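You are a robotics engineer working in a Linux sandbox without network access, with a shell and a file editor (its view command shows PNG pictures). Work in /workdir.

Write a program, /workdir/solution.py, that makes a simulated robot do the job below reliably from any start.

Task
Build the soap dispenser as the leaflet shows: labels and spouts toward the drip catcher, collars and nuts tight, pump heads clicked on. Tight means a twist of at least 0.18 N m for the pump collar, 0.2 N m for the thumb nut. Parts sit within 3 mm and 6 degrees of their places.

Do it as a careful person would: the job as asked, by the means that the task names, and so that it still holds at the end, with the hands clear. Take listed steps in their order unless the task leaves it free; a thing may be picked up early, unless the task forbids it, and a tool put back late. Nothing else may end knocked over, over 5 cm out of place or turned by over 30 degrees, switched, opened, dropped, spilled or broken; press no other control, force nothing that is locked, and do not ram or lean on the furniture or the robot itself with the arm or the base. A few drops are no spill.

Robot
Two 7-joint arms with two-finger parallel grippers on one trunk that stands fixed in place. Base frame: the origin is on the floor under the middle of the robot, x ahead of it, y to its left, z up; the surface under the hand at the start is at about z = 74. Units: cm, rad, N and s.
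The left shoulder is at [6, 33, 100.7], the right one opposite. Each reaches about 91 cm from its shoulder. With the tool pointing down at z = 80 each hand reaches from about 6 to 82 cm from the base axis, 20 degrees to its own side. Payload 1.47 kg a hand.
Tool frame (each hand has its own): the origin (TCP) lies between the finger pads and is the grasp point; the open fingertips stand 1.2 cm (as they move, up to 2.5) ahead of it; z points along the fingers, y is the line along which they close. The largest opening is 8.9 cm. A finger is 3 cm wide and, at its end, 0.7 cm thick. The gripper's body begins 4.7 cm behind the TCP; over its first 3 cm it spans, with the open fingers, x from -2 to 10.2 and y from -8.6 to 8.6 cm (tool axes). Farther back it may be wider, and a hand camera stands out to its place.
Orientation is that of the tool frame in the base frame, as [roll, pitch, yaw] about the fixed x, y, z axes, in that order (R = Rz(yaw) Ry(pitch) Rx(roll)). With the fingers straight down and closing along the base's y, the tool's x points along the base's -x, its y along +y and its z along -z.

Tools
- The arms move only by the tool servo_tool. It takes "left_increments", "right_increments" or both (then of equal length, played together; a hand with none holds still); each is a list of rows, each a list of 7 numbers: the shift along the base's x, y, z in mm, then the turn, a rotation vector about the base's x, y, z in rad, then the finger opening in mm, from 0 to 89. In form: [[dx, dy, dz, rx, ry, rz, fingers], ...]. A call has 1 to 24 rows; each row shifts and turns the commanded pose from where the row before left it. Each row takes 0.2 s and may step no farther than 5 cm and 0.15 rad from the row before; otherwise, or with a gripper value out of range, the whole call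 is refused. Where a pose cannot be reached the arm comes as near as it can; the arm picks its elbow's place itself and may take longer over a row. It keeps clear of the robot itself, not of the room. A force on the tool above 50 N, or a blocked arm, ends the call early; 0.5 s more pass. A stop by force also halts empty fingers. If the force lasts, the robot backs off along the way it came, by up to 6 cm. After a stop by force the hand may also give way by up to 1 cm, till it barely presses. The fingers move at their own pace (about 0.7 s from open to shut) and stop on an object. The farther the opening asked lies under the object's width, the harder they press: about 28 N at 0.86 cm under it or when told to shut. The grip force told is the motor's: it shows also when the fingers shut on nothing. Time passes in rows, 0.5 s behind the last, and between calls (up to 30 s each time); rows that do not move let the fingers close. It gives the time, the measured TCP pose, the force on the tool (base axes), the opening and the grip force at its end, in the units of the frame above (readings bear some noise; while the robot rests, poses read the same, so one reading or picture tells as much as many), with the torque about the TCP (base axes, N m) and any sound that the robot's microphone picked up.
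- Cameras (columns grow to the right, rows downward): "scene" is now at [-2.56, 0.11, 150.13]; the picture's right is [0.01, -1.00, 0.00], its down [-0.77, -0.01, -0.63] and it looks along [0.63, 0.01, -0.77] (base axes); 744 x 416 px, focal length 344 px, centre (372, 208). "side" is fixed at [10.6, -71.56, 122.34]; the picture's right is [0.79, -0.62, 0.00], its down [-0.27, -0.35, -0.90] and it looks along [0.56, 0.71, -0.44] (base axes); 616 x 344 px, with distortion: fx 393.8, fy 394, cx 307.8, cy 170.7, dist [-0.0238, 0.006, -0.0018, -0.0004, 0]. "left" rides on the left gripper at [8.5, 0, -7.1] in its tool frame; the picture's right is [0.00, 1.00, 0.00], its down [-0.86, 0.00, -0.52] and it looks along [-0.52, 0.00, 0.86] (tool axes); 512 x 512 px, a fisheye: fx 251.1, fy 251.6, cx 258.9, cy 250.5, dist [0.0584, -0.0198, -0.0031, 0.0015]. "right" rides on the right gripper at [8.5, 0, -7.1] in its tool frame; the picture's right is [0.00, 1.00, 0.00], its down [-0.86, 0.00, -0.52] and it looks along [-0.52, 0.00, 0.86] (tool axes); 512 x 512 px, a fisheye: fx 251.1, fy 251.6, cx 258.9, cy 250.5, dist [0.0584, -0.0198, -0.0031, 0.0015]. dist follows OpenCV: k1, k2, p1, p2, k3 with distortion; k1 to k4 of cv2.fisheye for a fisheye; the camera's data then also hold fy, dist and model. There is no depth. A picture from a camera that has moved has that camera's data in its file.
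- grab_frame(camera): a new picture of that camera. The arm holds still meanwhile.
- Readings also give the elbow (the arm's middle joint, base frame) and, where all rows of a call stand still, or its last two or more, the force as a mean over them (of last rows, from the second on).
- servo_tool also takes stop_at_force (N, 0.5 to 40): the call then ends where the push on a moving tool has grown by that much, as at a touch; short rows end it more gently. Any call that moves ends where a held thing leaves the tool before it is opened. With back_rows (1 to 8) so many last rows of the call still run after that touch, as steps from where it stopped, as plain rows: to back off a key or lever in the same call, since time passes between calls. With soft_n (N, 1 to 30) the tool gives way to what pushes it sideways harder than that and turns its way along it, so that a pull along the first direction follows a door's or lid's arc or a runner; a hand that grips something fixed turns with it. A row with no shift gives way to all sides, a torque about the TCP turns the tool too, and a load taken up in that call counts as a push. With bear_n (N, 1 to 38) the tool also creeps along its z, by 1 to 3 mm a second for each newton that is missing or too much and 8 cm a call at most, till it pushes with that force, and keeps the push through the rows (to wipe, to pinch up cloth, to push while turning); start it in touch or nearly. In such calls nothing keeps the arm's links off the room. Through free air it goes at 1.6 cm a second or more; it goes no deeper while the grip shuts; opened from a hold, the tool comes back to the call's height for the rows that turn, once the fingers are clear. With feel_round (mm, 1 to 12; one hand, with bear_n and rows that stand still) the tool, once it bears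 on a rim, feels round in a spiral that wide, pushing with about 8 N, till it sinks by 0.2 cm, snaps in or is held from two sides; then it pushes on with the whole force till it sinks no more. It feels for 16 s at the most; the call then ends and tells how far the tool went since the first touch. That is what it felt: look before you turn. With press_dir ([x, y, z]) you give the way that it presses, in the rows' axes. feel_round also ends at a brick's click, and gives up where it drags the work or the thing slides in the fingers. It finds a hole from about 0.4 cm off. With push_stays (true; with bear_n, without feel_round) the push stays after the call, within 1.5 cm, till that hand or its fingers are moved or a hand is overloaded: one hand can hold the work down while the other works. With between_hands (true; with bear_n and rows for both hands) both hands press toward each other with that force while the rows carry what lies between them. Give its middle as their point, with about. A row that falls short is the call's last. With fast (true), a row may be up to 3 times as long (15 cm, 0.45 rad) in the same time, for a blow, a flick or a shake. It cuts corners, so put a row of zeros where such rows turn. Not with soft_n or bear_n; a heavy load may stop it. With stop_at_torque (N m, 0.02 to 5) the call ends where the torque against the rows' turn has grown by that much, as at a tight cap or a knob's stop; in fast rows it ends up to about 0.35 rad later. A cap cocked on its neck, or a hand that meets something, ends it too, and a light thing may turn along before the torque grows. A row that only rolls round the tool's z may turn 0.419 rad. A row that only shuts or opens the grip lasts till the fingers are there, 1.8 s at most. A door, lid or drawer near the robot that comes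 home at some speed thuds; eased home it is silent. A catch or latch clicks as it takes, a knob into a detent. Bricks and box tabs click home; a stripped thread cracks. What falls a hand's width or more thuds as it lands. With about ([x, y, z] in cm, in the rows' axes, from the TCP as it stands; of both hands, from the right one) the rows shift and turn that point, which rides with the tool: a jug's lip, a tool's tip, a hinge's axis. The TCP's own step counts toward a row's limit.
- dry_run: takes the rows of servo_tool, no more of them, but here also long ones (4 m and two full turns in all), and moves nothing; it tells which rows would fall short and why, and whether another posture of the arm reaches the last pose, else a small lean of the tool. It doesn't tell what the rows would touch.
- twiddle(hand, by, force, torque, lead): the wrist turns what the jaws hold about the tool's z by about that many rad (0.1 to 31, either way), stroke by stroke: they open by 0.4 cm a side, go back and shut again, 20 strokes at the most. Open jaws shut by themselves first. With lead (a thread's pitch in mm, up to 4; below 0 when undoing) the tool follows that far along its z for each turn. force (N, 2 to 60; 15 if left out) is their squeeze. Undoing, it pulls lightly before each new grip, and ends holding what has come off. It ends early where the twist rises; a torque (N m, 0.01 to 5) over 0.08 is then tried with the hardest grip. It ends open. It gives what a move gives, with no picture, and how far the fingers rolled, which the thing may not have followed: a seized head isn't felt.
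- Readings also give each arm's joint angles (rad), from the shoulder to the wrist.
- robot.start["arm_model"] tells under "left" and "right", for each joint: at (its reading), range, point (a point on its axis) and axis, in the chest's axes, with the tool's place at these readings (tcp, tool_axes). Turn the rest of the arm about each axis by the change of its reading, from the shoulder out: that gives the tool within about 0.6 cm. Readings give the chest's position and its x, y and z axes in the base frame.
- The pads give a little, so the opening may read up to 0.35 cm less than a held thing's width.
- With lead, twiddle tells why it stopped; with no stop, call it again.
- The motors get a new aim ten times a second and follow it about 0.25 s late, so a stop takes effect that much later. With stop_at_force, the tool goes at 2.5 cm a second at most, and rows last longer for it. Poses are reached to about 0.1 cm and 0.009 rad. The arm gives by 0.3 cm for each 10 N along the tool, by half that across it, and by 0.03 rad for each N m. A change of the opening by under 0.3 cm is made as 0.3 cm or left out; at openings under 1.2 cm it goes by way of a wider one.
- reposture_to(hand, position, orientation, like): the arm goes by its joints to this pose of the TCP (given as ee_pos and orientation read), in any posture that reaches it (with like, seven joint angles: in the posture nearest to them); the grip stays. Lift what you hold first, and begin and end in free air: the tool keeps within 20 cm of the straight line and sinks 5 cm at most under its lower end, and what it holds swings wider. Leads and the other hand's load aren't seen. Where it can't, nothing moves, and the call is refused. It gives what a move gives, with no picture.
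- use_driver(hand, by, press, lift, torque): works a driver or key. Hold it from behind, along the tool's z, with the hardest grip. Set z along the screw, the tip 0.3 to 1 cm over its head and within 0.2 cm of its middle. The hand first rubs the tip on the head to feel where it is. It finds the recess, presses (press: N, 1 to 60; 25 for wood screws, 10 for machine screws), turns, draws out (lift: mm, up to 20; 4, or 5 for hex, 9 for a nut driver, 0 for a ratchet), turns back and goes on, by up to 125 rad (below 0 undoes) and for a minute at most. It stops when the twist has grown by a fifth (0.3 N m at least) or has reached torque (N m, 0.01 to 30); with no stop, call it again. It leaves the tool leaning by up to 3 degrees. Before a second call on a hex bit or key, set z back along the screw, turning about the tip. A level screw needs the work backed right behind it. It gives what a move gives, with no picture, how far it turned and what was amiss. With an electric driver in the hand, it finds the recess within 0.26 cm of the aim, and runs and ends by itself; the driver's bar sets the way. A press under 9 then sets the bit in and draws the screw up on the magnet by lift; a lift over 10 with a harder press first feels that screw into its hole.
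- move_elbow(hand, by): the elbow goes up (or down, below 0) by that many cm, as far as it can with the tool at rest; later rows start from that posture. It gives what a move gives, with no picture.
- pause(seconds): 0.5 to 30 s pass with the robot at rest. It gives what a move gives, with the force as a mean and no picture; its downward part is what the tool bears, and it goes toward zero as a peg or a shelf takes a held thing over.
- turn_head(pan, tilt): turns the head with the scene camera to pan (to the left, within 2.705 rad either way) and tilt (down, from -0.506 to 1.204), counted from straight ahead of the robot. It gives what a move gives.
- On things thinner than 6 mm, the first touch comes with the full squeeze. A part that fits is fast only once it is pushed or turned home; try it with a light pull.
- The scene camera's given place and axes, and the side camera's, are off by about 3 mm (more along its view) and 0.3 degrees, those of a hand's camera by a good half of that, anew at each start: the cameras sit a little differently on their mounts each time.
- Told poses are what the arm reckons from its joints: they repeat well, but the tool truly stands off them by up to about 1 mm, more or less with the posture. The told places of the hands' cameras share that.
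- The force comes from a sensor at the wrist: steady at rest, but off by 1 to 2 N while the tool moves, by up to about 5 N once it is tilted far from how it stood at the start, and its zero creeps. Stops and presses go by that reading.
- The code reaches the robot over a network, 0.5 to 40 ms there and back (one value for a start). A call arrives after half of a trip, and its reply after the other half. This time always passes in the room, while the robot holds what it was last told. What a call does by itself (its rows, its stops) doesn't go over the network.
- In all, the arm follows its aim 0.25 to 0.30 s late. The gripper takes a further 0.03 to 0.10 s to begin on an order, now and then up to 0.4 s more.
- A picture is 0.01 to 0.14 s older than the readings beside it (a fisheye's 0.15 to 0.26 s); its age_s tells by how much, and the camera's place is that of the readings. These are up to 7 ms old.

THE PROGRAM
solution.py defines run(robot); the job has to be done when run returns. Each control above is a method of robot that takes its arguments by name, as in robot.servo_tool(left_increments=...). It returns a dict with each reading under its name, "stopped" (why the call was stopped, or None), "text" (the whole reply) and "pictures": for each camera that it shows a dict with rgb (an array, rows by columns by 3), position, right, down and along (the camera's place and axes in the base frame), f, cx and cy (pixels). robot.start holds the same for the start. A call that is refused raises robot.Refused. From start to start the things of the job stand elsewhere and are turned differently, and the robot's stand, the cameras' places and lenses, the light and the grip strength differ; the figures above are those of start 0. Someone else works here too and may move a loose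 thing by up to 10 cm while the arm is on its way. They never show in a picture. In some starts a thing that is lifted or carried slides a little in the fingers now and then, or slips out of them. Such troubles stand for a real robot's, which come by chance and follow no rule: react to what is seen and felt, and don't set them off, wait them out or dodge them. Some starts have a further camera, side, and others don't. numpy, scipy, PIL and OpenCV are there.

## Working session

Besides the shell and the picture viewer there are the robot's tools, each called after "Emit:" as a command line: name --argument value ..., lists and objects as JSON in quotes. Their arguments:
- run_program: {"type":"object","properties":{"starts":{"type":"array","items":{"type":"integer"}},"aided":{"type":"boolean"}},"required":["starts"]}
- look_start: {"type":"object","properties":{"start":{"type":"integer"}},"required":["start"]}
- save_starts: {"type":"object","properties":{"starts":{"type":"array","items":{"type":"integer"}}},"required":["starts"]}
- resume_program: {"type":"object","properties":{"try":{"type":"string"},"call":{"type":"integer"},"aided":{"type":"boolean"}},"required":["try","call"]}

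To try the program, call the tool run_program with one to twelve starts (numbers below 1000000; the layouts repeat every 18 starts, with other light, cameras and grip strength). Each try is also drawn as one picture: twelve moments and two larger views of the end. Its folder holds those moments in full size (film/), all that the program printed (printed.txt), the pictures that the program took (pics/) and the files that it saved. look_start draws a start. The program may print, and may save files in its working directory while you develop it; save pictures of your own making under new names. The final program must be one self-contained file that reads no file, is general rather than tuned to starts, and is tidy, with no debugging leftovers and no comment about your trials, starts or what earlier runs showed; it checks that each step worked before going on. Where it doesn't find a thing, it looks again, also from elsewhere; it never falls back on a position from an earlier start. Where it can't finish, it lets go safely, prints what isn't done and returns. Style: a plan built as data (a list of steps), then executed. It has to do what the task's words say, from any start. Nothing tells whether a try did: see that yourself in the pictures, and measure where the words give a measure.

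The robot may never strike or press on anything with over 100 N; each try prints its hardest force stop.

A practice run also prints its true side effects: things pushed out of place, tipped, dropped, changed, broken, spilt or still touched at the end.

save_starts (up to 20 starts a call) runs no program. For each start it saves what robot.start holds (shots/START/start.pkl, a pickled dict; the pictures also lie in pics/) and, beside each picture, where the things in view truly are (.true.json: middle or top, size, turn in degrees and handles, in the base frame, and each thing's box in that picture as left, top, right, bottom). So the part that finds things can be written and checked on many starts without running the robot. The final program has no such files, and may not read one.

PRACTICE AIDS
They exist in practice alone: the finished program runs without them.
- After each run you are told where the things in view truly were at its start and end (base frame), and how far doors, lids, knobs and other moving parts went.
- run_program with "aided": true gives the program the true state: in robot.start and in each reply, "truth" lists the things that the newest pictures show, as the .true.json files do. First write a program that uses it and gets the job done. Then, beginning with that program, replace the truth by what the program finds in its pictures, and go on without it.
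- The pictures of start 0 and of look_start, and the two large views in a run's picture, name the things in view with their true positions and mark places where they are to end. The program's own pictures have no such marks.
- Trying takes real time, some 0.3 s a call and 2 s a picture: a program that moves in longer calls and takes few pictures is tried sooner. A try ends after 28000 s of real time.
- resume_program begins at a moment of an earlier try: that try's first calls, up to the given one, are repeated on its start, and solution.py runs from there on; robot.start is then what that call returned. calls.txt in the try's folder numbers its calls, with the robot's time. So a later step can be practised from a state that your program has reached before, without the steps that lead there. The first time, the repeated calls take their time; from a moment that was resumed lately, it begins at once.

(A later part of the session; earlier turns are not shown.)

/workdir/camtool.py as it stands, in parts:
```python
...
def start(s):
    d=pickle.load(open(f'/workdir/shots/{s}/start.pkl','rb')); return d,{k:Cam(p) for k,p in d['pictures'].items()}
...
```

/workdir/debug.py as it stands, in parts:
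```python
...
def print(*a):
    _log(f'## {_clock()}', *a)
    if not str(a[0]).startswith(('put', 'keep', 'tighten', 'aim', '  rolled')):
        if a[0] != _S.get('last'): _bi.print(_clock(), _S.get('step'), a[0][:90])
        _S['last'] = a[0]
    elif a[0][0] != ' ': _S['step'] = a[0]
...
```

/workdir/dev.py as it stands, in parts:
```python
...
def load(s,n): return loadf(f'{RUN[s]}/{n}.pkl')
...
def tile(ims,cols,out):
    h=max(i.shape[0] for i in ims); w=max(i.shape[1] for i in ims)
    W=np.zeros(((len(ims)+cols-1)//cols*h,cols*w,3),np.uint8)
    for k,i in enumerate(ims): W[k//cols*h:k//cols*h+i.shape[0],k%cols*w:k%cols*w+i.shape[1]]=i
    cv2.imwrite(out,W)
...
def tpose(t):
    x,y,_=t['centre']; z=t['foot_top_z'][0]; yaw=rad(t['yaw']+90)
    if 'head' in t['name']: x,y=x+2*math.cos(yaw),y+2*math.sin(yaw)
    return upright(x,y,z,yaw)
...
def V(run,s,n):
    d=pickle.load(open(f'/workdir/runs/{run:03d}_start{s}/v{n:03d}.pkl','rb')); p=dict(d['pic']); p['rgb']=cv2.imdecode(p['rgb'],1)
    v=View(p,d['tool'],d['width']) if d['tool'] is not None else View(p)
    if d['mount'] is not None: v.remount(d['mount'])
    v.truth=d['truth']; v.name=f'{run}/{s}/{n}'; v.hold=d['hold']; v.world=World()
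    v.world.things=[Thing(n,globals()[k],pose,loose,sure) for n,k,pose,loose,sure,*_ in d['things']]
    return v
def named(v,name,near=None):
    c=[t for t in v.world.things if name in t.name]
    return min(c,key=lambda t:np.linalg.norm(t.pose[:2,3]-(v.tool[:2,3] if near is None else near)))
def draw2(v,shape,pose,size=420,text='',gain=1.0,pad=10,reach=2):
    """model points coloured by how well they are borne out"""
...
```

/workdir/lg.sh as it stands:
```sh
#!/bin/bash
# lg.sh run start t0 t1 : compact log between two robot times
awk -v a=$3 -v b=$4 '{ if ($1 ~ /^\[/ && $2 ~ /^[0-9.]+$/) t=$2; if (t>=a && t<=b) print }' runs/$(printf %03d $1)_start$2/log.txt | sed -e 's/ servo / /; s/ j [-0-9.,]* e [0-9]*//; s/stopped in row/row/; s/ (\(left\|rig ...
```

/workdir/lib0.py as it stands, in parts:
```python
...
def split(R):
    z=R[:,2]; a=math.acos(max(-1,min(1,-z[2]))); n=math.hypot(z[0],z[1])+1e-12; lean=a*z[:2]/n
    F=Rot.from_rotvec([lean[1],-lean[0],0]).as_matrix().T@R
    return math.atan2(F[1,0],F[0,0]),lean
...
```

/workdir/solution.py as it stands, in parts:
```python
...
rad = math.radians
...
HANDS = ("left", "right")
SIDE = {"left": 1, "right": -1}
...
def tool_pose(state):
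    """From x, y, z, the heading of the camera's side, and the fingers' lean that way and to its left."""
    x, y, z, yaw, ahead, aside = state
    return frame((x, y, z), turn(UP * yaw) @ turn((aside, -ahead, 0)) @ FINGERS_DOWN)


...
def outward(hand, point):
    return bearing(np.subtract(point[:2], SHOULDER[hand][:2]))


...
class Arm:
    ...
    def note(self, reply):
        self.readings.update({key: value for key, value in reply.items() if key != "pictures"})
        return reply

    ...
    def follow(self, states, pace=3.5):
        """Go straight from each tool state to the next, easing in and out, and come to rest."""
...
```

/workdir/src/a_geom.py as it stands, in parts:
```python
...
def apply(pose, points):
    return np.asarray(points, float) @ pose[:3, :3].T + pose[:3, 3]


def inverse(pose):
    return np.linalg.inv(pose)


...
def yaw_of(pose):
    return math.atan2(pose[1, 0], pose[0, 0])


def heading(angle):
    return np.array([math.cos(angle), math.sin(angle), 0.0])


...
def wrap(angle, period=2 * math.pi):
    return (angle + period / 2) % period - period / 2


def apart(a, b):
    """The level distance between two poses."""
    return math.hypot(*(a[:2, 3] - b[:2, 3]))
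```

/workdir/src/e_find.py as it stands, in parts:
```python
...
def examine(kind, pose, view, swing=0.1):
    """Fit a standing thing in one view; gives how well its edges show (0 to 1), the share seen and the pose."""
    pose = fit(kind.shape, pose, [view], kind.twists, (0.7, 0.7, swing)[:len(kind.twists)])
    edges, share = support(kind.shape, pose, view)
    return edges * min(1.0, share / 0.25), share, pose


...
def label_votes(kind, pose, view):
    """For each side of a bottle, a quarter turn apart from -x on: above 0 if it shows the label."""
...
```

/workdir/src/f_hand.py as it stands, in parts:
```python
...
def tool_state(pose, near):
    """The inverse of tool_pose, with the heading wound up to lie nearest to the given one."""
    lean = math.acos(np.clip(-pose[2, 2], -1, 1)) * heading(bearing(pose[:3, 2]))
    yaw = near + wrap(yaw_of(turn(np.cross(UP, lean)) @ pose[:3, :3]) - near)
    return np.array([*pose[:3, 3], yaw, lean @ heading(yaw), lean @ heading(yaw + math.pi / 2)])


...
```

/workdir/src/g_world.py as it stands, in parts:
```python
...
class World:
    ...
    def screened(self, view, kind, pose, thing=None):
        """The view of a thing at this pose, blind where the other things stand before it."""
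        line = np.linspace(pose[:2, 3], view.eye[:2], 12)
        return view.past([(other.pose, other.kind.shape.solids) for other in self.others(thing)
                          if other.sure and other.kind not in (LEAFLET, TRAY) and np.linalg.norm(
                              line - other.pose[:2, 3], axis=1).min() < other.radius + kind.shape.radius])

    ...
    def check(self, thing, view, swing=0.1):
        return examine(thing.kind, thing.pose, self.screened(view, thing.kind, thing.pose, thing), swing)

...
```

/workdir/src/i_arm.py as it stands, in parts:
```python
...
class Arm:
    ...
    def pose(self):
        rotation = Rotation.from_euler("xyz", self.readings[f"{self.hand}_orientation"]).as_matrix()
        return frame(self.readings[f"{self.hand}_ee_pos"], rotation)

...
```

```bash
cd /workdir; for a in "0 130 170" "2 190 315" "8 150 200"; do set -- $a; echo "== $1"; ./lg.sh 17 $1 $2 $3 150 | grep -v "^\[" | grep -v "base m"; done
```

```text
== 0
   lower over -0.24 goal [62.09  0.08 78.85]
  look v018 left
   confirm drip catcher m0.95 s0.69 (63.85,0.03,75.20 y-0.1 t0.0) -> (63.87,-0.01,75.20 y-0.2 t0.0) TRUE [63.9, 0.0] z[75.2, 76.8] y0.0 t0
## 137.0 put the shampoo bottle in place
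  look v019 left
   label shampoo False (80.19,10.37,74.00 y25.0 t0.0) TRUE [80.2, 10.4] z[74.0, 85.0] y114.0 t0
  look v020 left
   label shampoo False (80.19,10.37,74.00 y25.0 t0.0) TRUE [80.2, 10.4] z[74.0, 85.0] y114.0 t0
  look v021 left
   label shampoo False (80.19,10.37,74.00 y25.0 t0.0) TRUE [80.2, 10.4] z[74.0, 85.0] y114.0 t0
  look v022 left
   label shampoo False (80.19,10.37,74.00 y25.0 t0.0) TRUE [80.2, 10.4] z[74.0, 85.0] y114.0 t0
  look v023 left
   label shampoo False (80.19,10.37,74.00 y25.0 t0.0) TRUE [80.2, 10.4] z[74.0, 85.0] y114.0 t0
  look v024 left
   label shampoo False (80.19,10.37,74.00 y25.0 t0.0) TRUE [80.2, 10.4] z[74.0, 85.0] y114.0 t0
  look v025 left
   label shampoo False (80.19,10.37,74.00 y25.0 t0.0) TRUE [80.2, 10.4] z[74.0, 85.0] y114.0 t0
## 167.2   again: the label of the shampoo isn't to be seen
== 2
   lower over -0.01 goal [74.64  3.64 86.38]
  look v029 left
   pin conditioner True m0.74 s0.81 (74.90,3.79,74.00 y157.0 t0.0) TRUE [75.0, 3.8] z[74.0, 85.0] y158.0 t0
  look v030 left
   pin conditioner True m0.75 s0.65 (74.87,3.74,74.00 y157.0 t0.0) TRUE [75.0, 3.8] z[74.0, 85.0] y158.0 t0
## 193.0   again: it slipped out of the fingers
  look v031 left
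   plan conditioner 0.0s 0.2 l True (64.93,-0.01,75.20 y-0.0 t0.0) [-30.  16.   0.] -30
  look v032 left
   pin conditioner True m0.50 s1.00 (74.68,3.63,74.00 y-4.5 t0.0) TRUE [74.8, 3.6] z[74.0, 85.0] y156.0 t0
   lower over -0.01 goal [74.55  3.71 86.31]
  look v033 left
   pin conditioner True m0.51 s0.88 (74.67,3.66,74.00 y-4.5 t0.0) TRUE [74.8, 3.6] z[74.0, 85.0] y156.0 t0
  look v034 left
   pin conditioner True m0.45 s0.71 (74.65,3.61,74.00 y-4.5 t0.0) TRUE [74.7, 3.6] z[74.0, 85.0] y156.0 t0
  look v035 left
   sinking CONDITIONER 0.02
   held conditioner  (64.95,0.04,78.78 y0.1 t0.1) TRUE [65.0, 0.0] z[78.7, 89.8] y161.0 t0
   lower over 2.02 goal [64.79  0.08 87.5 ]
  look v036 left
   sinking CONDITIONER 0.03
   held conditioner  (64.92,0.00,78.83 y-0.3 t0.1) TRUE [65.0, 0.0] z[78.8, 89.8] y160.0 t0
   lower over 2.03 goal [64.79  0.1  87.5 ]
  look v037 left
   sinking CONDITIONER 0.05
   held conditioner  (64.89,-0.05,78.76 y0.1 t0.4) TRUE [64.9, 0.0] z[78.8, 89.8] y160.0 t0
   lower over 2.02 goal [64.8  0.1 87.5]
## 236.2   again: the conditioner doesn't go down to its seat
  look v038 left
   sinking CONDITIONER 0.00
   held conditioner  (71.71,5.60,80.98 y-4.2 t0.2) TRUE [71.8, 5.6] z[81.0, 92.0] y156.0 t0
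   lower over 0.02 goal [74.54  3.7  86.3 ]
  look v039 left
   confirm conditioner m0.53 s1.00 (74.65,3.61,74.00 y-4.5 t0.0) -> (74.64,3.57,74.00 y-12.4 t0.0) TRUE [74.7, 3.6] z[74.0, 85.0] y155.0 t0
   plan conditioner 0.0s 0.2 l True (64.93,-0.01,75.20 y-0.0 t0.0) [-42.  16.   0.] -30
  look v040 left
   pin conditioner True m0.85 s1.00 (74.62,3.57,74.00 y-23.7 t0.0) TRUE [74.7, 3.6] z[74.0, 85.0] y155.0 t0
   lower over -0.04 goal [74.53  3.69 86.31]
  look v041 left
   pin conditioner True m0.77 s0.87 (74.65,3.58,74.00 y-23.7 t0.0) TRUE [74.7, 3.6] z[74.0, 85.0] y155.0 t0
  look v042 left
   pin conditioner True m0.82 s0.70 (74.65,3.57,74.00 y-23.6 t0.0) TRUE [74.7, 3.6] z[74.0, 85.0] y155.0 t0
  look v043 left
   sinking CONDITIONER -0.03
   held conditioner  (64.99,-0.02,78.84 y-0.1 t0.1) TRUE [65.0, 0.0] z[78.8, 89.8] y179.0 t0
   lower over 1.81 goal [64.76  0.09 87.49]
  look v044 left
   sinking CONDITIONER -0.04
   held conditioner  (64.94,0.01,78.85 y-0.1 t0.1) TRUE [65.0, 0.0] z[78.8, 89.9] y179.0 t0
   lower over 0.01 goal [64.76  0.09 87.49]
  look v045 left
   confirm conditioner m0.72 s0.79 (64.93,-0.01,75.20 y-0.0 t0.0) -> (64.88,-0.04,75.20 y-0.1 t0.0) TRUE [65.0, 0.0] z[75.2, 86.2] y-180.0 t0
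  look v046 left
   label conditioner False (64.88,-0.04,75.20 y-0.1 t0.0) TRUE [65.0, 0.0] z[75.2, 86.2] y-180.0 t0
  look v047 left
   label conditioner False (64.88,-0.04,75.20 y-0.1 t0.0) TRUE [65.0, 0.0] z[75.2, 86.2] y-180.0 t0
  look v048 left
   label conditioner False (64.88,-0.04,75.20 y-0.1 t0.0) TRUE [65.0, 0.0] z[75.2, 86.2] y-180.0 t0
  look v049 left
   label conditioner False (64.88,-0.04,75.20 y-0.1 t0.0) TRUE [65.0, 0.0] z[75.2, 86.2] y-180.0 t0
  look v050 left
   label conditioner False (64.88,-0.04,75.20 y-0.1 t0.0) TRUE [65.0, 0.0] z[75.2, 86.2] y-180.0 t0
  look v051 left
   label conditioner False (64.88,-0.04,75.20 y-0.1 t0.0) TRUE [65.0, 0.0] z[75.2, 86.2] y-180.0 t0
  look v052 left
   label conditioner False (64.88,-0.04,75.20 y-0.1 t0.0) TRUE [65.0, 0.0] z[75.2, 86.2] y-180.0 t0
## 311.8   again: the label of the conditioner isn't to be seen
== 8
   lower over -0.32 goal [57.12  9.89 78.83]
  look v020 right
   confirm drip catcher m0.85 s0.71 (58.97,9.99,75.20 y-179.9 t0.0) -> (58.96,10.00,75.20 y-179.7 t0.0) TRUE [59.0, 10.1] z[75.2, 76.8] y0.0 t0
## 159.5 put the shampoo bottle in place
  look v021 left
   label shampoo False (74.36,40.30,74.00 y54.9 t0.0) TRUE [74.4, 40.3] z[74.0, 85.0] y-127.0 t0
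  look v022 left
   label shampoo False (74.36,40.30,74.00 y54.9 t0.0) TRUE [74.4, 40.3] z[74.0, 85.0] y-127.0 t0
  look v023 left
   label shampoo False (74.36,40.30,74.00 y54.9 t0.0) TRUE [74.4, 40.3] z[74.0, 85.0] y-127.0 t0
  look v024 left
   label shampoo False (74.36,40.30,74.00 y54.9 t0.0) TRUE [74.4, 40.3] z[74.0, 85.0] y-127.0 t0
  look v025 left
   label shampoo False (74.36,40.30,74.00 y54.9 t0.0) TRUE [74.4, 40.3] z[74.0, 85.0] y-127.0 t0
  look v026 left
   label shampoo False (74.36,40.30,74.00 y54.9 t0.0) TRUE [74.4, 40.3] z[74.0, 85.0] y-127.0 t0
  look v027 left
   label shampoo False (74.36,40.30,74.00 y54.9 t0.0) TRUE [74.4, 40.3] z[74.0, 85.0] y-127.0 t0
## 191.2   again: the label of the shampoo isn't to be seen
  look v028 left
  look v029 left
   label shampoo False (74.37,40.30,74.00 y54.0 t0.0) TRUE [74.4, 40.3] z[74.0, 85.0] y-127.0 t0
```

```bash
cd /workdir; cat > t14.py <<'E'
from dev import *
ims=[]
for run,s,ns,n in ((17,0,range(19,26),'shampoo'),(17,8,range(21,28),'shampoo'),(17,2,range(46,53),'condit')):
  for a in ns:
    v=V(run,s,a); th=named(v,n); sv=v.world.screened(v,th.kind,th.pose,th)
    print(s,a, np.round(examine(th.kind,th.pose,sv)[:2],2), label_votes(th.kind,th.pose,sv).round(1), label_votes(th.kind,th.pose,v).round(1),apply(inverse(th.pose),v.eye).round())
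    ims.append(draw2(sv,th.kind.shape,th.pose,size=200,gain=1.3,pad=10))
tile(ims,7,'v/a.png')
E
python t14.py
```

```text
0 19 [0.87 1.  ] [-1.   0.   0.  -0.9] [-1.   0.   0.  -0.9] [-13.  12.  26.]
0 20 [0.68 1.  ] [ 0.   0.  -0.6 -1. ] [ 0.   0.  -0.6 -1. ] [10. 14. 26.]
0 21 [0.84 1.  ] [-0.9  0.9  0.   0. ] [-0.9  0.9  0.   0. ] [-12. -12.  26.]
0 22 [0.85 1.  ] [ 0.  0.  0. -1.] [ 0.  0.  0. -1.] [-1. 17. 26.]
0 23 [0.87 1.  ] [-1.  0.  0.  0.] [-1.  0.  0.  0.] [-17.  -1.  26.]
0 24 [0.74 0.2 ] [0. 0. 0. 0.] [0. 0. 0. 0.] [16.  7. 26.]
0 25 [0.79 0.22] [0. 0. 0. 0.] [0. 0. 0. 0.] [ -5. -16.  26.]
8 21 [0.77 1.  ] [-0.8  0.   0.  -1. ] [-0.8  0.   0.  -1. ] [-11.  13.  26.]
8 22 [0.72 1.  ] [ 0.   0.   0.9 -0.9] [ 0.   0.   0.9 -0.9] [12. 12. 26.]
8 23 [0.72 1.  ] [-1.  -0.7  0.   0. ] [-1.  -0.7  0.   0. ] [-14. -10.  26.]
8 24 [0.78 1.  ] [ 0.  0.  0. -1.] [ 0.  0.  0. -1.] [ 1. 17. 26.]
8 25 [0.73 1.  ] [-1.  0.  0.  0.] [-1.  0.  0.  0.] [-17.   1.  26.]
8 26 [0.72 0.18] [0. 0. 0. 0.] [0. 0. 0. 0.] [16.  5. 26.]
8 27 [0.71 0.18] [0. 0. 0. 0.] [0. 0. 0. 0.] [ -7. -16.  26.]
2 46 [0.85 0.78] [-1.  0.  0.  0.] [-1.  0.  0.  0.] [-15.   8.  26.]
2 47 [0.75 0.74] [0. 0. 0. 0.] [ 0.  0.  0. -1.] [ 7. 15. 26.]
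2 48 [0.89 0.78] [-0.7 -1.   0.   0. ] [-0.7 -1.   0.   0. ] [-10. -14.  26.]
2 49 [0.88 0.74] [0. 0. 0. 0.] [ 0.  0.  0. -1.] [-5. 16. 26.]
2 50 [0.9  0.78] [-1.  0.  0.  0.] [-1.  0.  0.  0.] [-16.  -5.  26.]
2 51 [0.43 0.13] [0. 0. 0. 0.] [0. 0. 0. 0.] [14. 10. 26.]
2 52 [0.71 0.18] [0. 0. 0. 0.] [0. 0. 0. 0.] [ -1. -17.  26.]
```

View /workdir/v/a.png

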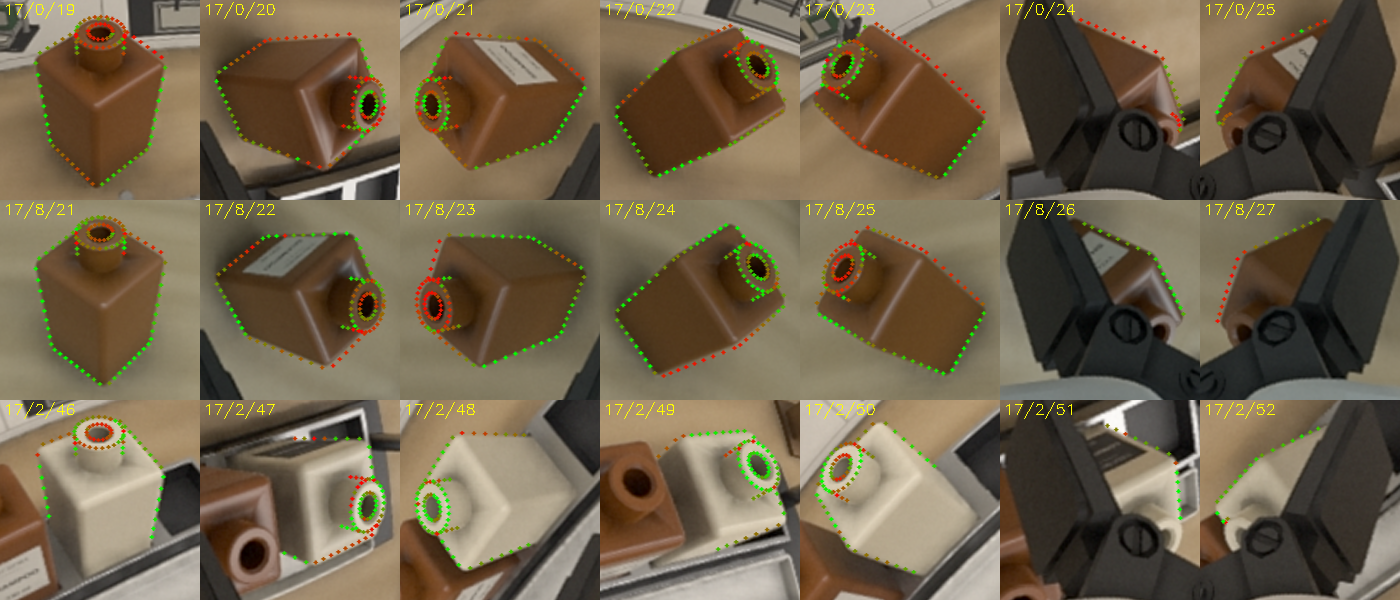

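```bash
cd /workdir; cat src/[a-i]_*.py > solution.py; cat >> solution.py <<'E'
def run(robot):
    readings = {k: v for k, v in robot.start.items() if k != "pictures"}
    for hand in HANDS:
        arm = Arm(robot, hand, readings)
        def show(t): print(hand[0], t, readings['clock'], readings[hand+'_ee_pos'], np.round(readings[hand+'_joint angles'],1), readings[hand+'_elbow'])
        def rp(st, like):
            p = tool_pose(st)
            try:
                r = arm.note(robot.reposture_to(hand=hand, position=[float(x) for x in p[:3,3]], orientation=[float(x) for x in Rotation.from_matrix(p[:3,:3]).as_euler('xyz')], like=like))
                arm.aim = arm.pose; show(('rp', r['stopped']))
            except robot.Refused as e: print('refused', str(e)[:200])
        S = SIDE[hand]
        for st in ((42, 46*S, 106, 0, rad(15), 0), (55, 40*S, 110, 0, rad(15), 0)):
            arm.follow([np.array(st)]); show('servo')
            way = outward(hand, st)
            canon = [-S*way, 0.2, 0, 1.7, 0, 1.0, -S*way]
            rp(st, canon); rp(st, [-S*way+2.8, -0.2, -2.8, 1.7, 0, 1.0, 0]); rp(st, canon); rp(st, [-S*way, 0.2, 0, 1.7, 2.8, -1.0, -2.8]); rp(st, canon)
E
for a in "1 195 236" "1 745 765" "8 840 880" "11 125 170"; do set -- $a; echo "== $1"; ./lg.sh 17 $1 $2 $3 150 | grep -v "^\[.* n[0-9]*  p" | grep -v "base m\|  look"; done
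```

```text
== 1
   sinking CONDITIONER 0.12
   held conditioner  (58.15,-8.69,78.76 y0.5 t0.1) TRUE [58.2, -8.8] z[78.7, 89.7] y-3.0 t0
[81] 207.7 r n19 stop=5 p 65.07,-9.84,89.14 a -9.7,-0.1,-0.1 F 0.8,0.2,-2.2 w 2.48 row 6: TOUCH
   lower over 1.96 goal [64.98 -9.87 87.18]
   sinking CONDITIONER 0.09
   held conditioner  (58.08,-8.82,78.78 y-0.0 t0.3) TRUE [58.1, -8.9] z[78.6, 89.8] y-3.0 t1
[86] 219.9 r n19 stop=5 p 64.92,-9.84,89.17 a -9.7,0,0 F 0.3,0.6,-2.5 w 2.48 row 6: TOUCH
   lower over 1.99 goal [64.99 -9.86 87.18]
   sinking CONDITIONER 0.09
   held conditioner  (58.12,-8.81,78.78 y0.1 t0.1) TRUE [58.0, -8.9] z[78.6, 89.9] y-4.0 t2
[91] 232.2 r n19 stop=5 p 65.04,-9.82,89.07 a -9.7,-0.3,-0.2 F 0.6,0.1,-2.5 w 2.48 row 6: TOUCH
   lower over 1.89 goal [65.   -9.88 87.18]
## 233.8   again: the conditioner doesn't go down to its seat
[93] 234.8 r n2 stop=8 p 65.01,-9.9,91.3 a -9.7,-0.2,-0.7 F 0,-0.2,-2.9 w 2.48
== 1
[260] 747.8 r twidd n0 by=15 lead=3 torq=0.25 p 65.02,-16.9,87.8 a -17,-0.4,0 F -0.2,-0.1,-0.1 w 4.97 fingers rolled: 12.811 strokes: 7 stopped: the t
   sinking COLLAR 0.50
## 750.4   rolled 12.8 sunk 0.50
   confirm pump collar m0.78 s0.86 (65.04,-16.92,85.00 y0.1 t0.0) -> (65.02,-16.89,85.00 y0.1 t0.0) TRUE [65.0, -17.0] z[85.0, 86.7] y-164.0 t0
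## 750.4 put the lock bar in place
   plan lock bar 0.0s 2.5 r True (65.03,-9.92,84.55 y-179.9 t0.0) [76. 16.  0.] 90
   pin lock bar True m0.90 s0.97 (77.31,-2.57,74.00 y165.9 t0.0) TRUE [77.2, -2.7] z[74.0, 74.9] y-14.0 t0
[266] 761.1 r n17 stop=6 p 75.61,-9.48,77.44 a 76,15.8,0.5 F 0.6,-0.1,-0.3 w 6.23 row 14: TOUCH
   lower over 0.70 goal [75.59 -9.44 76.74]
## 761.1   again: the fingers met something on the way down
== 8
   sinking BAR 0.07
   held lock bar  (64.96,13.03,91.63 y-179.9 t0.2) TRUE [64.9, 12.7] z[91.6, 92.5] y0.0 t0
[298] 852.9 l n24 stop=5 p 65.24,9.93,89.18 a -89.9,0.1,-0.1 F 0,0.5,-2.1 w 4.99 row 12: TOUCH
   lower over 2.17 goal [65.22  9.93 87.01]
   sinking BAR 0.01
   held lock bar  (65.03,13.02,91.52 y-179.9 t0.3) TRUE [65.0, 12.7] z[91.5, 92.5] y0.0 t0
[303] 863.1 l n24 stop=5 p 65.21,9.88,89.17 a -89.9,0,-0.1 F 0,0.7,-1.8 w 4.99 row 12: TOUCH
   lower over 2.16 goal [65.2   9.93 87.01]
   sinking BAR 0.01
   held lock bar  (65.01,13.01,91.54 y-179.9 t0.2) TRUE [65.0, 12.7] z[91.5, 92.5] y0.0 t0
[308] 872.9 l n24 stop=5 p 65.13,9.91,89.19 a -89.9,0,0.4 F 0.2,0.7,-2.1 w 4.99 row 12: TOUCH
   lower over 2.18 goal [65.22  9.93 87.01]
## 874.7   again: the lock bar doesn't go down to its seat
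[310] 875.7 l n2 stop=8 p 65.16,9.98,94.51 a -89.8,-0.1,-0 F 0.1,0.4,-2 w 4.99
== 11
[43] 127.8 l n17 stop=6 p 54.68,39.54,77.24 a 39.9,0.1,0.1 F -0.1,0,0.2 w 2.48
   lower over -0.01 goal [54.65 39.54 77.25]
   pin drip catcher True m0.62 s0.85 (53.50,40.95,74.00 y129.7 t0.0) TRUE [53.3, 40.6] z[74.0, 75.6] y130.0 t0
   pin drip catcher True m0.75 s0.57 (53.48,40.97,74.00 y129.7 t0.0) TRUE [53.3, 40.6] z[74.0, 75.7] y130.0 t1
   sinking CATCHER 0.06
   held drip catcher  (59.08,13.96,78.26 y-0.1 t0.1) TRUE [58.9, 14.1] z[78.0, 80.0] y0.0 t5
[52] 145.1 l n18 stop=5 p 57.28,10.06,79.42 a -90,0.3,0.2 F 0.5,0.2,0.2 w 0.28 row 9: TOUCH
   lower over 0.89 goal [57.17 10.04 78.53]
   sinking CATCHER 0.17
   held drip catcher  (59.17,10.05,76.09 y-0.1 t0.1) TRUE [59.0, 10.2] z[75.8, 77.8] y0.0 t5
   sinking CATCHER 0.11
   held drip catcher  (59.02,13.92,78.20 y-0.1 t0.1) TRUE [58.8, 14.1] z[77.9, 80.0] y0.0 t5
[58] 155.0 l n17 stop=5 p 57.28,10.04,79.4 a -90,0.2,0.4 F 0.7,0,0.6 w 0.28 row 8: TOUCH
   lower over 0.87 goal [57.19 10.03 78.53]
   sinking CATCHER 0.08
   held drip catcher  (59.18,10.03,76.07 y-0.1 t0.1) TRUE [59.0, 10.2] z[75.8, 77.8] y0.0 t5
   sinking CATCHER 0.11
   held drip catcher  (59.02,14.02,78.16 y-0.1 t0.1) TRUE [58.8, 14.2] z[77.9, 79.9] y0.0 t5
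[64] 164.9 l n18 stop=5 p 57.19,9.98,79.36 a -90.1,0.1,0.3 F -0.1,0.1,-0.3 w 0.28 row 8: TOUCH
   lower over 0.83 goal [57.18 10.04 78.53]
   sinking CATCHER 0.09
   held drip catcher  (59.09,9.98,76.03 y-0.2 t0.1) TRUE [58.9, 10.1] z[75.8, 77.8] y0.0 t5
## 166.6   again: the drip catcher doesn't go down to its seat
[67] 167.6 l n2 stop=8 p 57.17,10.03,82.18 a -90,0.2,0.4 F -0.4,0,-0.4 w 0.28
```

Emit:
run_program --starts '[0]'

```text
start 0: the program ran to its end; ended at 82 s after 26 calls; force stops 0; side effects: none; picture: runs/018_start0/film.png
truly, at the start (base frame, cm): shampoo bottle middle [80.2, 10.4, 79.5], turned 24.0 degrees; pump tube middle [76.1, -29.1, 81.3], turned 56.0 degrees; conditioner bottle middle [71.3, 22.7, 79.5], turned 49.0 degrees; pump tube middle [73.0, -33.7, 81.3], turned 56.0 degrees; body wash bottle middle [47.8, -1.3, 79.5], turned 4.0 degrees; pump tube middle [69.9, -38.2, 81.3], turned 56.0 degrees; lock bar middle [59.1, 32.4, 74.4], turned -90.0 degrees; drip catcher middle [43.5, 22.2, 74.8], turned -63.0 degrees; pump collar middle [58.3, -21.5, 75.2], turned 92.0 degrees; pump head middle [49.3, -21.9, 75.4], turned -88.0 degrees; pump collar middle [58.6, -27.9, 75.2], turned 92.0 degrees; pump head middle [49.6, -28.3, 75.4], turned -88.0 degrees; pump collar middle [58.8, -34.3, 75.2], turned 92.0 degrees; pump head middle [49.8, -34.7, 75.4], turned -88.0 degrees; thumb nut middle [58.0, -40.0, 75.1], turned 92.0 degrees; thumb nut middle [50.0, -40.4, 75.1], turned 92.0 degrees
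truly, at the end (base frame, cm): shampoo bottle middle [80.2, 10.4, 79.5], turned 24.0 degrees; pump tube middle [76.1, -29.1, 81.3], turned 56.0 degrees; conditioner bottle middle [71.3, 22.7, 79.5], turned 49.0 degrees; pump tube middle [73.0, -33.7, 81.3], turned 56.0 degrees; body wash bottle middle [47.8, -1.3, 79.5], turned 4.0 degrees; pump tube middle [69.9, -38.2, 81.3], turned 56.0 degrees; lock bar middle [59.1, 32.4, 74.4], turned -90.0 degrees; drip catcher middle [43.5, 22.2, 74.8], turned -63.0 degrees; pump collar middle [58.3, -21.5, 75.2], turned 92.0 degrees; pump head middle [49.3, -21.9, 75.4], turned -88.0 degrees; pump collar middle [58.6, -27.9, 75.2], turned 92.0 degrees; pump head middle [49.6, -28.3, 75.4], turned -88.0 degrees; pump collar middle [58.8, -34.3, 75.2], turned 92.0 degrees; pump head middle [49.8, -34.7, 75.4], turned -88.0 degrees; thumb nut middle [58.0, -40.0, 75.1], turned 92.0 degrees; thumb nut middle [50.0, -40.4, 75.1], turned 92.0 degrees
l servo 7.4 [41.87, 45.82, 106.06] [-0.2 -0.5 -0.2  2.3  0.   1.1 -0.4] [-4.6, 31.8, 128.51]
l ('rp', None) 8.4 [42.0, 45.95, 105.97] [-0.4 -0.5 -0.   2.3  0.1  1.1 -0.4] [-3.5, 29.52, 128.7]
l ('rp', None) 12.4 [42.02, 45.98, 106.01] [ 2.2  0.6 -2.7  2.3  0.4  1.2 -0.7] [0.4, 22.2, 127.89]
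l ('rp', None) 16.3 [42.01, 45.98, 106.02] [-0.4 -0.5 -0.   2.3  0.1  1.1 -0.4] [-3.41, 29.19, 128.7]
l ('rp', None) 18.0 [42.04, 45.94, 106.01] [-1.2 -0.7  0.6  2.3  0.5  1.2 -0.8] [3.18, 18.51, 126.51]
l ('rp', None) 19.6 [42.0, 46.04, 106.0] [-0.4 -0.5 -0.   2.3  0.1  1.1 -0.4] [-3.38, 29.19, 128.68]
l servo 22.0 [55.02, 39.96, 110.02] [-0.3 -0.2  0.2  1.9  0.1  1.1 -0.2] [6.9, 32.52, 130.4]
l ('rp', None) 23.0 [55.01, 39.96, 110.01] [-0.2 -0.2  0.   1.9  0.1  1.1 -0.2] [6.81, 32.99, 130.5]
l ('rp', None) 26.7 [54.98, 39.98, 109.98] [ 2.4  0.2 -2.6  1.9  0.2  1.1 -0.3] [7.1, 30.6, 130.3]
l ('rp', None) 30.4 [54.99, 40.01, 109.97] [-0.2 -0.2 -0.   1.9  0.   1.1 -0.2] [6.69, 33.2, 130.49]
l ('rp', None) 34.6 [54.99, 40.01, 110.0] [-0.8  0.7  1.5  1.1  2.3 -1.6 -2.8] [23.81, 44.11, 121.79]
l ('rp', None) 39.9 [55.02, 40.0, 110.05] [-0.2 -0.2  0.   1.9  0.1  1.1 -0.2] [6.81, 32.99, 130.5]
r servo 47.2 [42.08, -46.06, 106.03] [ 0.3 -0.6 -0.5  2.3 -0.3  1.1 -0.1] [-6.31, -39.31, 127.1]
r ('rp', None) 48.7 [41.99, -45.98, 106.01] [-0.4 -0.5 -0.   2.3  0.1  1.1 -0.4] [-3.41, -29.21, 128.7]
r ('rp', None) 53.0 [41.95, -46.03, 106.02] [ 2.2  0.6 -2.7  2.3  0.4  1.2 -0.7] [0.33, -22.21, 127.8]
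r ('rp', None) 57.5 [42.01, -46.03, 106.03] [-0.4 -0.5 -0.   2.3  0.1  1.1 -0.4] [-3.3, -29.2, 128.69]
r ('rp', None) 59.1 [42.03, -45.97, 106.0] [-1.2 -0.7  0.6  2.3  0.5  1.2 -0.8] [3.3, -18.49, 126.6]
r ('rp', None) 60.8 [41.98, -46.02, 106.02] [-0.4 -0.5 -0.   2.3  0.1  1.1 -0.4] [-3.49, -29.2, 128.71]
r servo 63.1 [55.02, -39.96, 109.97] [-0.3 -0.2  0.2  1.9  0.1  1.1 -0.2] [6.89, -32.49, 130.41]
r ('rp', None) 64.1 [55.01, -39.98, 109.97] [-0.2 -0.2  0.   1.9  0.1  1.1 -0.2] [6.78, -32.99, 130.52]
r ('rp', None) 68.0 [54.99, -39.99, 110.05] [ 2.4  0.2 -2.6  1.9  0.2  1.1 -0.3] [7.21, -30.61, 130.3]
r ('rp', None) 71.8 [55.0, -40.03, 110.01] [-0.1 -0.2 -0.   1.9  0.   1.1 -0.2] [6.81, -33.19, 130.49]
r ('rp', None) 77.6 [54.98, -39.99, 109.98] [-0.8  0.7  1.5  1.1  2.3 -1.6 -2.8] [23.89, -43.99, 121.81]
r ('rp', None) 82.1 [54.99, -40.03, 109.99] [-0.2 -0.2  0.   1.9  0.   1.1 -0.2] [6.7, -33.09, 130.51]
```

```bash
cd /workdir; cat > pins.py <<'E'
from dev import *
KEY={'shampoo':'shampoo','conditioner':'conditioner','body wash':'body','lock bar':'bar','drip catcher':'catcher','pump tube':'tube','thumb nut':'nut','pump head':'head','pump collar':'collar'}
def picks(run):
    """(start, name, n of the grip view, n of first carry view)"""
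    out=[]
    for d in sorted(glob.glob(f'runs/{run:03d}_start*')):
        s=int(d.split('start')[1]); prev=None
        for f in sorted(glob.glob(d+'/v*.pkl')):
            D=pickle.load(open(f,'rb'))
            if D['hold'] and not prev['hold']: out.append((run,s,D['hold'][0],int(f[-7:-4])-1))
            prev=D
    return out
def true_of(v,name,pose):
    T=[tpose(t) for t in v.truth if KEY[name] in t['name']]
    return min(T,key=lambda p:apart(p,pose)) if T else None
def err(kind,p,t):
    d=(p-t)[:3,3]@t[:3,:3]
    return np.array([d[0],d[1],math.degrees(wrap(yaw_of(p)-yaw_of(t),kind.period)) if kind.period else 0])
def thing_of(v,name): return min([t for t in v.world.things if t.name==name],key=lambda t:apart(t.pose,v.tool))
if __name__=='__main__':
    R={}
    for run,s,name,n in picks(int(sys.argv[1])):
        vs=[V(run,s,k) for k in (n-2,n-1,n)]; th=thing_of(vs[2],name); pose=thing_of(vs[0],name).pose; row=[]
        for v,sw in zip(vs,(.1,.01,.01)):
            t=thing_of(v,name); t.pose=pose; m,sh,pose=v.world.check(t,v,sw); tr=true_of(v,name,pose)
            row.append(np.r_[err(th.kind,pose,tr),m] if tr is not None else np.full(4,np.nan))
        R.setdefault(name,[]).append(row); r=np.array(row)
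        if np.nanmax(np.abs(r[:,:2]))>.22 or np.nanmax(np.abs(r[:,2]))>1.8: print(run,s,n,name,' | '.join(' '.join(f'{x:5.2f}' for x in q) for q in r))
    for k,r in R.items(): print(k,len(r),'rms',np.sqrt(np.nanmean(np.array(r)[...,:3]**2,0)).round(2).tolist(),'mark',np.nanmin(np.array(r)[...,3],0).round(2))
E
python pins.py 17
```

```text
17 11 19 drip catcher  0.19 -0.36 -0.31  0.89 |  0.14 -0.38 -0.33  0.62 |  0.17 -0.38 -0.29  0.75
17 11 30 drip catcher  0.16 -0.35 -0.24  0.88 |  0.11 -0.37 -0.17  0.79 |  0.19 -0.40 -0.24  0.69
17 11 35 shampoo  0.02  0.30  0.01  0.79 | -0.01  0.28  0.04  0.74 | -0.04  0.26  0.07  0.75
17 11 42 conditioner  0.06 -0.29 -0.55  0.81 |  0.07 -0.28 -0.55  0.57 |  0.10 -0.28 -0.61  0.58
17 2 34 conditioner  0.13  0.02 19.53  0.50 |  0.14 -0.01 19.52  0.51 |  0.05  0.01 19.52  0.45
17 8 96 lock bar -0.06  0.27  0.63  0.92 | -0.09  0.29  0.66  0.88 | -0.02  0.34  0.67  0.88
17 8 104 lock bar -0.06  0.33  0.63  0.92 |  0.01  0.37  0.66  0.87 |  0.00  0.28  0.70  0.87
17 8 112 lock bar -0.01  0.31  0.54  0.92 | -0.06  0.33  0.56  0.87 | -0.08  0.33  0.54  0.88
17 8 120 lock bar -0.00  0.29  0.61  0.91 | -0.05  0.35  0.68  0.87 | -0.13  0.31  0.72  0.87
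17 9 69 pump collar  0.10 -0.24  0.00  0.75 |  0.11 -0.18  0.00  0.64 |  0.05 -0.17  0.00  0.62
drip catcher 13 rms [[0.09, 0.15, 0.33], [0.08, 0.15, 0.32], [0.09, 0.16, 0.29]] mark [0.88 0.62 0.67]
shampoo 10 rms [[0.07, 0.12, 0.42], [0.07, 0.13, 0.42], [0.07, 0.13, 0.43]] mark [0.7  0.6  0.57]
conditioner 10 rms [[0.07, 0.11, 6.22], [0.07, 0.11, 6.22], [0.06, 0.1, 6.23]] mark [0.5  0.51 0.45]
body wash 10 rms [[0.07, 0.05, 0.42], [0.08, 0.05, 0.41], [0.06, 0.06, 0.41]] mark [0.74 0.63 0.64]
pump tube 18 rms [[0.06, 0.09, 0.0], [0.04, 0.09, 0.0], [0.04, 0.1, 0.0]] mark [0.48 0.57 0.49]
pump collar 18 rms [[0.06, 0.11, 0.0], [0.06, 0.1, 0.0], [0.07, 0.1, 0.0]] mark [0.59 0.58 0.61]
lock bar 8 rms [[0.05, 0.22, 0.49], [0.07, 0.25, 0.51], [0.06, 0.23, 0.54]] mark [0.86 0.66 0.62]
thumb nut 8 rms [[0.05, 0.11, 0.0], [0.04, 0.1, 0.0], [0.04, 0.09, 0.0]] mark [0.88 0.75 0.72]
pump head 12 rms [[0.05, 0.09, 0.3], [0.1, 0.09, 0.3], [0.07, 0.08, 0.44]] mark [0.76 0.54 0.51]
```

```bash
cd /workdir; cat > t17.py <<'E'
from pins import *
R={}
for run in (16,17):
  for run,s,name,n in picks(run):
    v=V(run,s,n-2); th=thing_of(v,name); m,sh,pose=v.world.check(th,v); tr=true_of(v,name,pose)
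    if tr is None: continue
    h='l' if 'left' in [l for l in open(f'runs/{run:03d}_start{s}/log.txt') if f'look v{n-2:03d}' in l][0] else 'r'
    yaw=tool_state(v.tool,0)[3]; d=(pose-tr)[:3,3]
    R.setdefault((run,s,h),[]).append([d@heading(yaw),d@heading(yaw+math.pi/2),d[0],d[1]])
for k,r in sorted(R.items()): print(k,len(r),np.mean(r,0).round(2),np.std(r,0).round(2))
E
python t17.py; grep -h calibrate runs/017_start{8,11,1,3}/log.txt
```

```text
(16, 1, 'l') 3 [0.01 0.06 0.03 0.04] [0.05 0.01 0.06 0.02]
(16, 1, 'r') 1 [ 0.03  0.05 -0.06  0.  ] [0. 0. 0. 0.]
(16, 2, 'l') 6 [-0.05 -0.01 -0.05 -0.02] [0.04 0.04 0.05 0.02]
(16, 2, 'r') 8 [-0.06  0.01 -0.07 -0.02] [0.05 0.04 0.04 0.04]
(16, 3, 'l') 1 [0.05 0.04 0.04 0.04] [0. 0. 0. 0.]
(16, 3, 'r') 1 [ 0.01  0.02 -0.02  0.02] [0. 0. 0. 0.]
(16, 4, 'l') 2 [-0.01  0.06 -0.02 -0.01] [0.08 0.01 0.09 0.04]
(16, 4, 'r') 3 [-0.04  0.01  0.02 -0.1 ] [0.04 0.09 0.01 0.05]
(16, 5, 'l') 2 [-0.05  0.05  0.01  0.07] [0.   0.01 0.02 0.01]
(16, 6, 'l') 4 [-0.04 -0.05 -0.07 -0.05] [0.08 0.04 0.07 0.01]
(16, 6, 'r') 1 [ 0.07  0.06 -0.03  0.09] [0. 0. 0. 0.]
(16, 7, 'l') 4 [ 0.03 -0.04  0.11  0.  ] [0.07 0.1  0.03 0.06]
(16, 7, 'r') 7 [0.1  0.03 0.09 0.05] [0.04 0.03 0.04 0.05]
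(16, 8, 'l') 1 [-0.2   0.04  0.02  0.2 ] [0. 0. 0. 0.]
(16, 8, 'r') 1 [-0.07  0.01 -0.02 -0.07] [0. 0. 0. 0.]
(17, 0, 'l') 1 [ 0.04 -0.04 -0.02 -0.05] [0. 0. 0. 0.]
(17, 1, 'l') 3 [0.03 0.07 0.05 0.04] [0.06 0.02 0.06 0.05]
(17, 1, 'r') 14 [0.06 0.06 0.07 0.08] [0.04 0.08 0.05 0.05]
(17, 2, 'l') 4 [-0.05 -0.06 -0.08 -0.04] [0.07 0.01 0.03 0.04]
(17, 3, 'l') 4 [0.02 0.02 0.   0.01] [0.06 0.03 0.02 0.07]
(17, 3, 'r') 12 [0.02 0.01 0.03 0.01] [0.05 0.04 0.03 0.05]
(17, 4, 'l') 2 [-0.01  0.09 -0.01  0.02] [0.05 0.02 0.09 0.05]
(17, 4, 'r') 8 [ 0.02 -0.06  0.03 -0.08] [0.03 0.07 0.03 0.04]
(17, 5, 'r') 1 [ 0.09  0.08 -0.1   0.07] [0. 0. 0. 0.]
(17, 6, 'l') 3 [-0.07 -0.06 -0.11 -0.06] [0.08 0.07 0.06 0.03]
(17, 7, 'l') 1 [ 0.12 -0.03  0.12 -0.02] [0. 0. 0. 0.]
(17, 8, 'l') 9 [-0.14  0.02  0.05  0.17] [0.16 0.06 0.04 0.12]
(17, 8, 'r') 6 [ 0.01 -0.02  0.04 -0.04] [0.07 0.03 0.04 0.03]
(17, 9, 'l') 5 [-0.03 -0.02 -0.05 -0.  ] [0.02 0.05 0.03 0.04]
(17, 9, 'r') 11 [ 0.05  0.1  -0.03  0.14] [0.11 0.03 0.04 0.05]
(17, 10, 'l') 7 [ 0.06 -0.02  0.01 -0.06] [0.05 0.02 0.04 0.04]
(17, 10, 'r') 9 [ 0.02 -0.06  0.05 -0.05] [0.04 0.03 0.03 0.02]
(17, 11, 'l') 7 [0.16 0.15 0.11 0.13] [0.13 0.09 0.08 0.2 ]
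   calibrate (65.07,10.00,74.00 y0.1 t0.0) ('left', array([ 0.08,  0.05, -0.41]), array([2.03, 1.5 , 0.07])) ('right', array([ 0.09,  0.15, -0.36]), array([ 0.29,  0.58, -0.75]))
   calibrate (65.17,9.97,74.00 y-0.1 t0.0) ('left', array([ 0.03, -0.  ,  0.09]), array([-0.96,  0.44,  1.92])) ('right', array([-0.  ,  0.  ,  0.15]), array([ 0.32,  0.79, -2.73]))
   calibrate (65.03,-9.92,74.00 y0.1 t0.0) ('left', array([ 0.03, -0.04, -0.14]), array([1.92, 0.76, 1.01])) ('right', array([0.05, 0.03, 0.02]), array([ 0.04,  0.32, -0.11]))
   calibrate (65.01,5.00,74.00 y-0.2 t0.0) ('left', array([ 0.02,  0.19, -0.22]), array([-0.5 ,  0.17, -0.12])) ('right', array([ 0.  ,  0.04, -0.12]), array([0.08, 0.08, 0.51]))
```

```bash
cd /workdir; for s in 0 1 2 3 4 5 6 7 8 9 10 11; do grep -h calibrate runs/017_start$s/log.txt | sed "s/array//g; s/[(),']//g; s/calibrate/$s/"; done; cat > t17.py <<'E'
from pins import *
for run,s,name,n in picks(17):
    if s not in (8,11): continue
    h='l' if 'left' in [l for l in open(f'runs/{run:03d}_start{s}/log.txt') if f'look v{n-2:03d}' in l][0] else 'r'
    if h!='l': continue
    v=V(run,s,n-2); th=thing_of(v,name); m,sh,pose=v.world.check(th,v); tr=true_of(v,name,pose)
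    st=tool_state(v.tool,0); yaw=st[3]; d=(pose-tr)[:3,3]
    w=V(run,s,n+1); hp=w.tool@w.hold[1]; tr2=true_of(w,name,hp); e=(hp-tr2)[:3,3]; y2=tool_state(w.tool,0)[3]
    print(s,n,name,pose[:2,3].round(),np.degrees(st[3:5]).round(),'world',d[:2].round(2),'tool',np.round([d@heading(yaw),d@heading(yaw+math.pi/2)],2),'| held',round(math.degrees(y2)),e[:2].round(2),np.round([e@heading(y2),e@heading(y2+math.pi/2)],2))
E
python t17.py
```

```text
   0 69.950.0274.00 y-0.1 t0.0 left [-0.06  0.04  0.08] [-0.01  0.31 -0.89] right [0.03 0.01 0.19] [ 0.03  0.93 -0.57]
   1 65.03-9.9274.00 y0.1 t0.0 left [ 0.03 -0.04 -0.14] [1.92 0.76 1.01] right [0.05 0.03 0.02] [ 0.04  0.32 -0.11]
   2 64.93-0.0174.00 y-0.0 t0.0 left [ 0.04  0.04 -0.02] [ 0.38 -0.01  0.49] right [-0.11  0.01 -0.21] [ 1.27 -0.79 -1.58]
   3 65.015.0074.00 y-0.2 t0.0 left [ 0.02  0.19 -0.22] [-0.5   0.17 -0.12] right [ 0.    0.04 -0.12] [0.08 0.08 0.51]
   4 65.00-5.0174.00 y-0.2 t0.0 left [ 0.01  0.16 -0.34] [ 0.69  0.88 -0.64] right [-0.01 -0.02 -0.1 ] [ 1.56 -0.42 -0.09]
   5 64.9110.1274.00 y0.1 t0.0 left [-0.04  0.02  0.2 ] [-0.55 -1.22  1.18] right [ 0.04 -0.01 -0.14] [ 0.31  0.79 -0.59]
   6 64.93-9.9974.00 y-0.0 t0.0 left [-0.09 -0.19 -0.1 ] [ 1.88 -0.54  0.05] right [-0.02  0.2  -0.13] [-1.    0.2   0.11]
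   7 70.09-4.9474.00 y0.1 t0.0 left [ 0.    0.02 -0.12] [-0.01  0.57 -0.05] right [-0.02  0.09 -0.19] [ 0.4   0.29 -2.33]
   8 65.0710.0074.00 y0.1 t0.0 left [ 0.08  0.05 -0.41] [2.03 1.5  0.07] right [ 0.09  0.15 -0.36] [ 0.29  0.58 -0.75]
   9 69.910.0374.00 y-0.1 t0.0 left [-0.    0.18  0.01] [-1.51  0.32 -0.55] right [ 0.05 -0.06 -0.21] [ 0.58  2.83 -1.73]
   10 65.035.0274.00 y-0.0 t0.0 left [0.09 0.04 0.14] [-0.24  1.72  1.33] right [ 0.04  0.23 -0.22] [-1.39  0.82 -1.47]
   11 65.179.9774.00 y-0.1 t0.0 left [ 0.03 -0.    0.09] [-0.96  0.44  1.92] right [-0.    0.    0.15] [ 0.32  0.79 -2.73]
11 19 drip catcher [53. 41.] [39.  0.] world [0.16 0.38] tool [0.36 0.2 ] | held -90 [ 0.18 -0.14] [0.14 0.18]
11 30 drip catcher [53. 41.] [40.  0.] world [0.17 0.34] tool [0.35 0.16] | held -90 [ 0.17 -0.14] [0.14 0.17]
11 35 shampoo [77. 24.] [-44.   8.] world [0.26 0.16] tool [0.07 0.29] | held 10 [0.12 0.26] [0.17 0.24]
11 42 conditioner [84. 38.] [20. 24.] world [0.09 0.29] tool [0.19 0.24] | held -130 [ 0.07 -0.07] [0.01 0.09]
11 52 body wash [47.  8.] [-110.   -0.] world [ 0.03 -0.14] tool [0.12 0.08] | held 0 [0.17 0.19] [0.17 0.19]
11 58 body wash [47.  8.] [-110.    0.] world [ 0.01 -0.05] tool [0.04 0.03] | held 0 [0.2  0.21] [0.2  0.21]
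11 64 body wash [47.  8.] [-109.    0.] world [ 0.06 -0.05] tool [0.02 0.08] | held -1 [0.15 0.18] [0.14 0.18]
8 34 shampoo [74. 40.] [-86.  -0.] world [0.01 0.08] tool [-0.08  0.01] | held 40 [0.09 0.1 ] [0.13 0.02]
8 40 conditioner [75. 16.] [19.  8.] world [0.08 0.08] tool [0.1  0.05] | held -100 [-0.06  0.07] [-0.06 -0.07]
8 48 body wash [77.  5.] [-21.  16.] world [0.01 0.03] tool [-0.    0.04] | held -70 [-0.01  0.1 ] [-0.1   0.02]
8 74 pump collar [ 62. -18.] [-15.  15.] world [0.09 0.03] tool [0.08 0.05] | held -15 [-0.02 -0.  ] [-0.02 -0.01]
8 88 pump collar [ 62. -12.] [-90.  10.] world [0.13 0.13] tool [-0.13  0.13] | held -45 [-0.11  0.19] [-0.21  0.06]
8 96 lock bar [60. 51.] [-102.    0.] world [0.   0.28] tool [-0.28 -0.06] | held -90 [0.06 0.33] [-0.33  0.06]
8 104 lock bar [60. 51.] [-102.    0.] world [0.01 0.33] tool [-0.33 -0.06] | held -90 [-0.01  0.25] [-0.25 -0.01]
8 112 lock bar [60. 51.] [-103.    0.] world [0.06 0.31] tool [-0.31 -0.01] | held -90 [0.05 0.32] [-0.32  0.05]
8 120 lock bar [60. 51.] [-103.    0.] world [0.06 0.28] tool [-0.29  0.  ] | held -91 [-0.03  0.27] [-0.27 -0.03]
```

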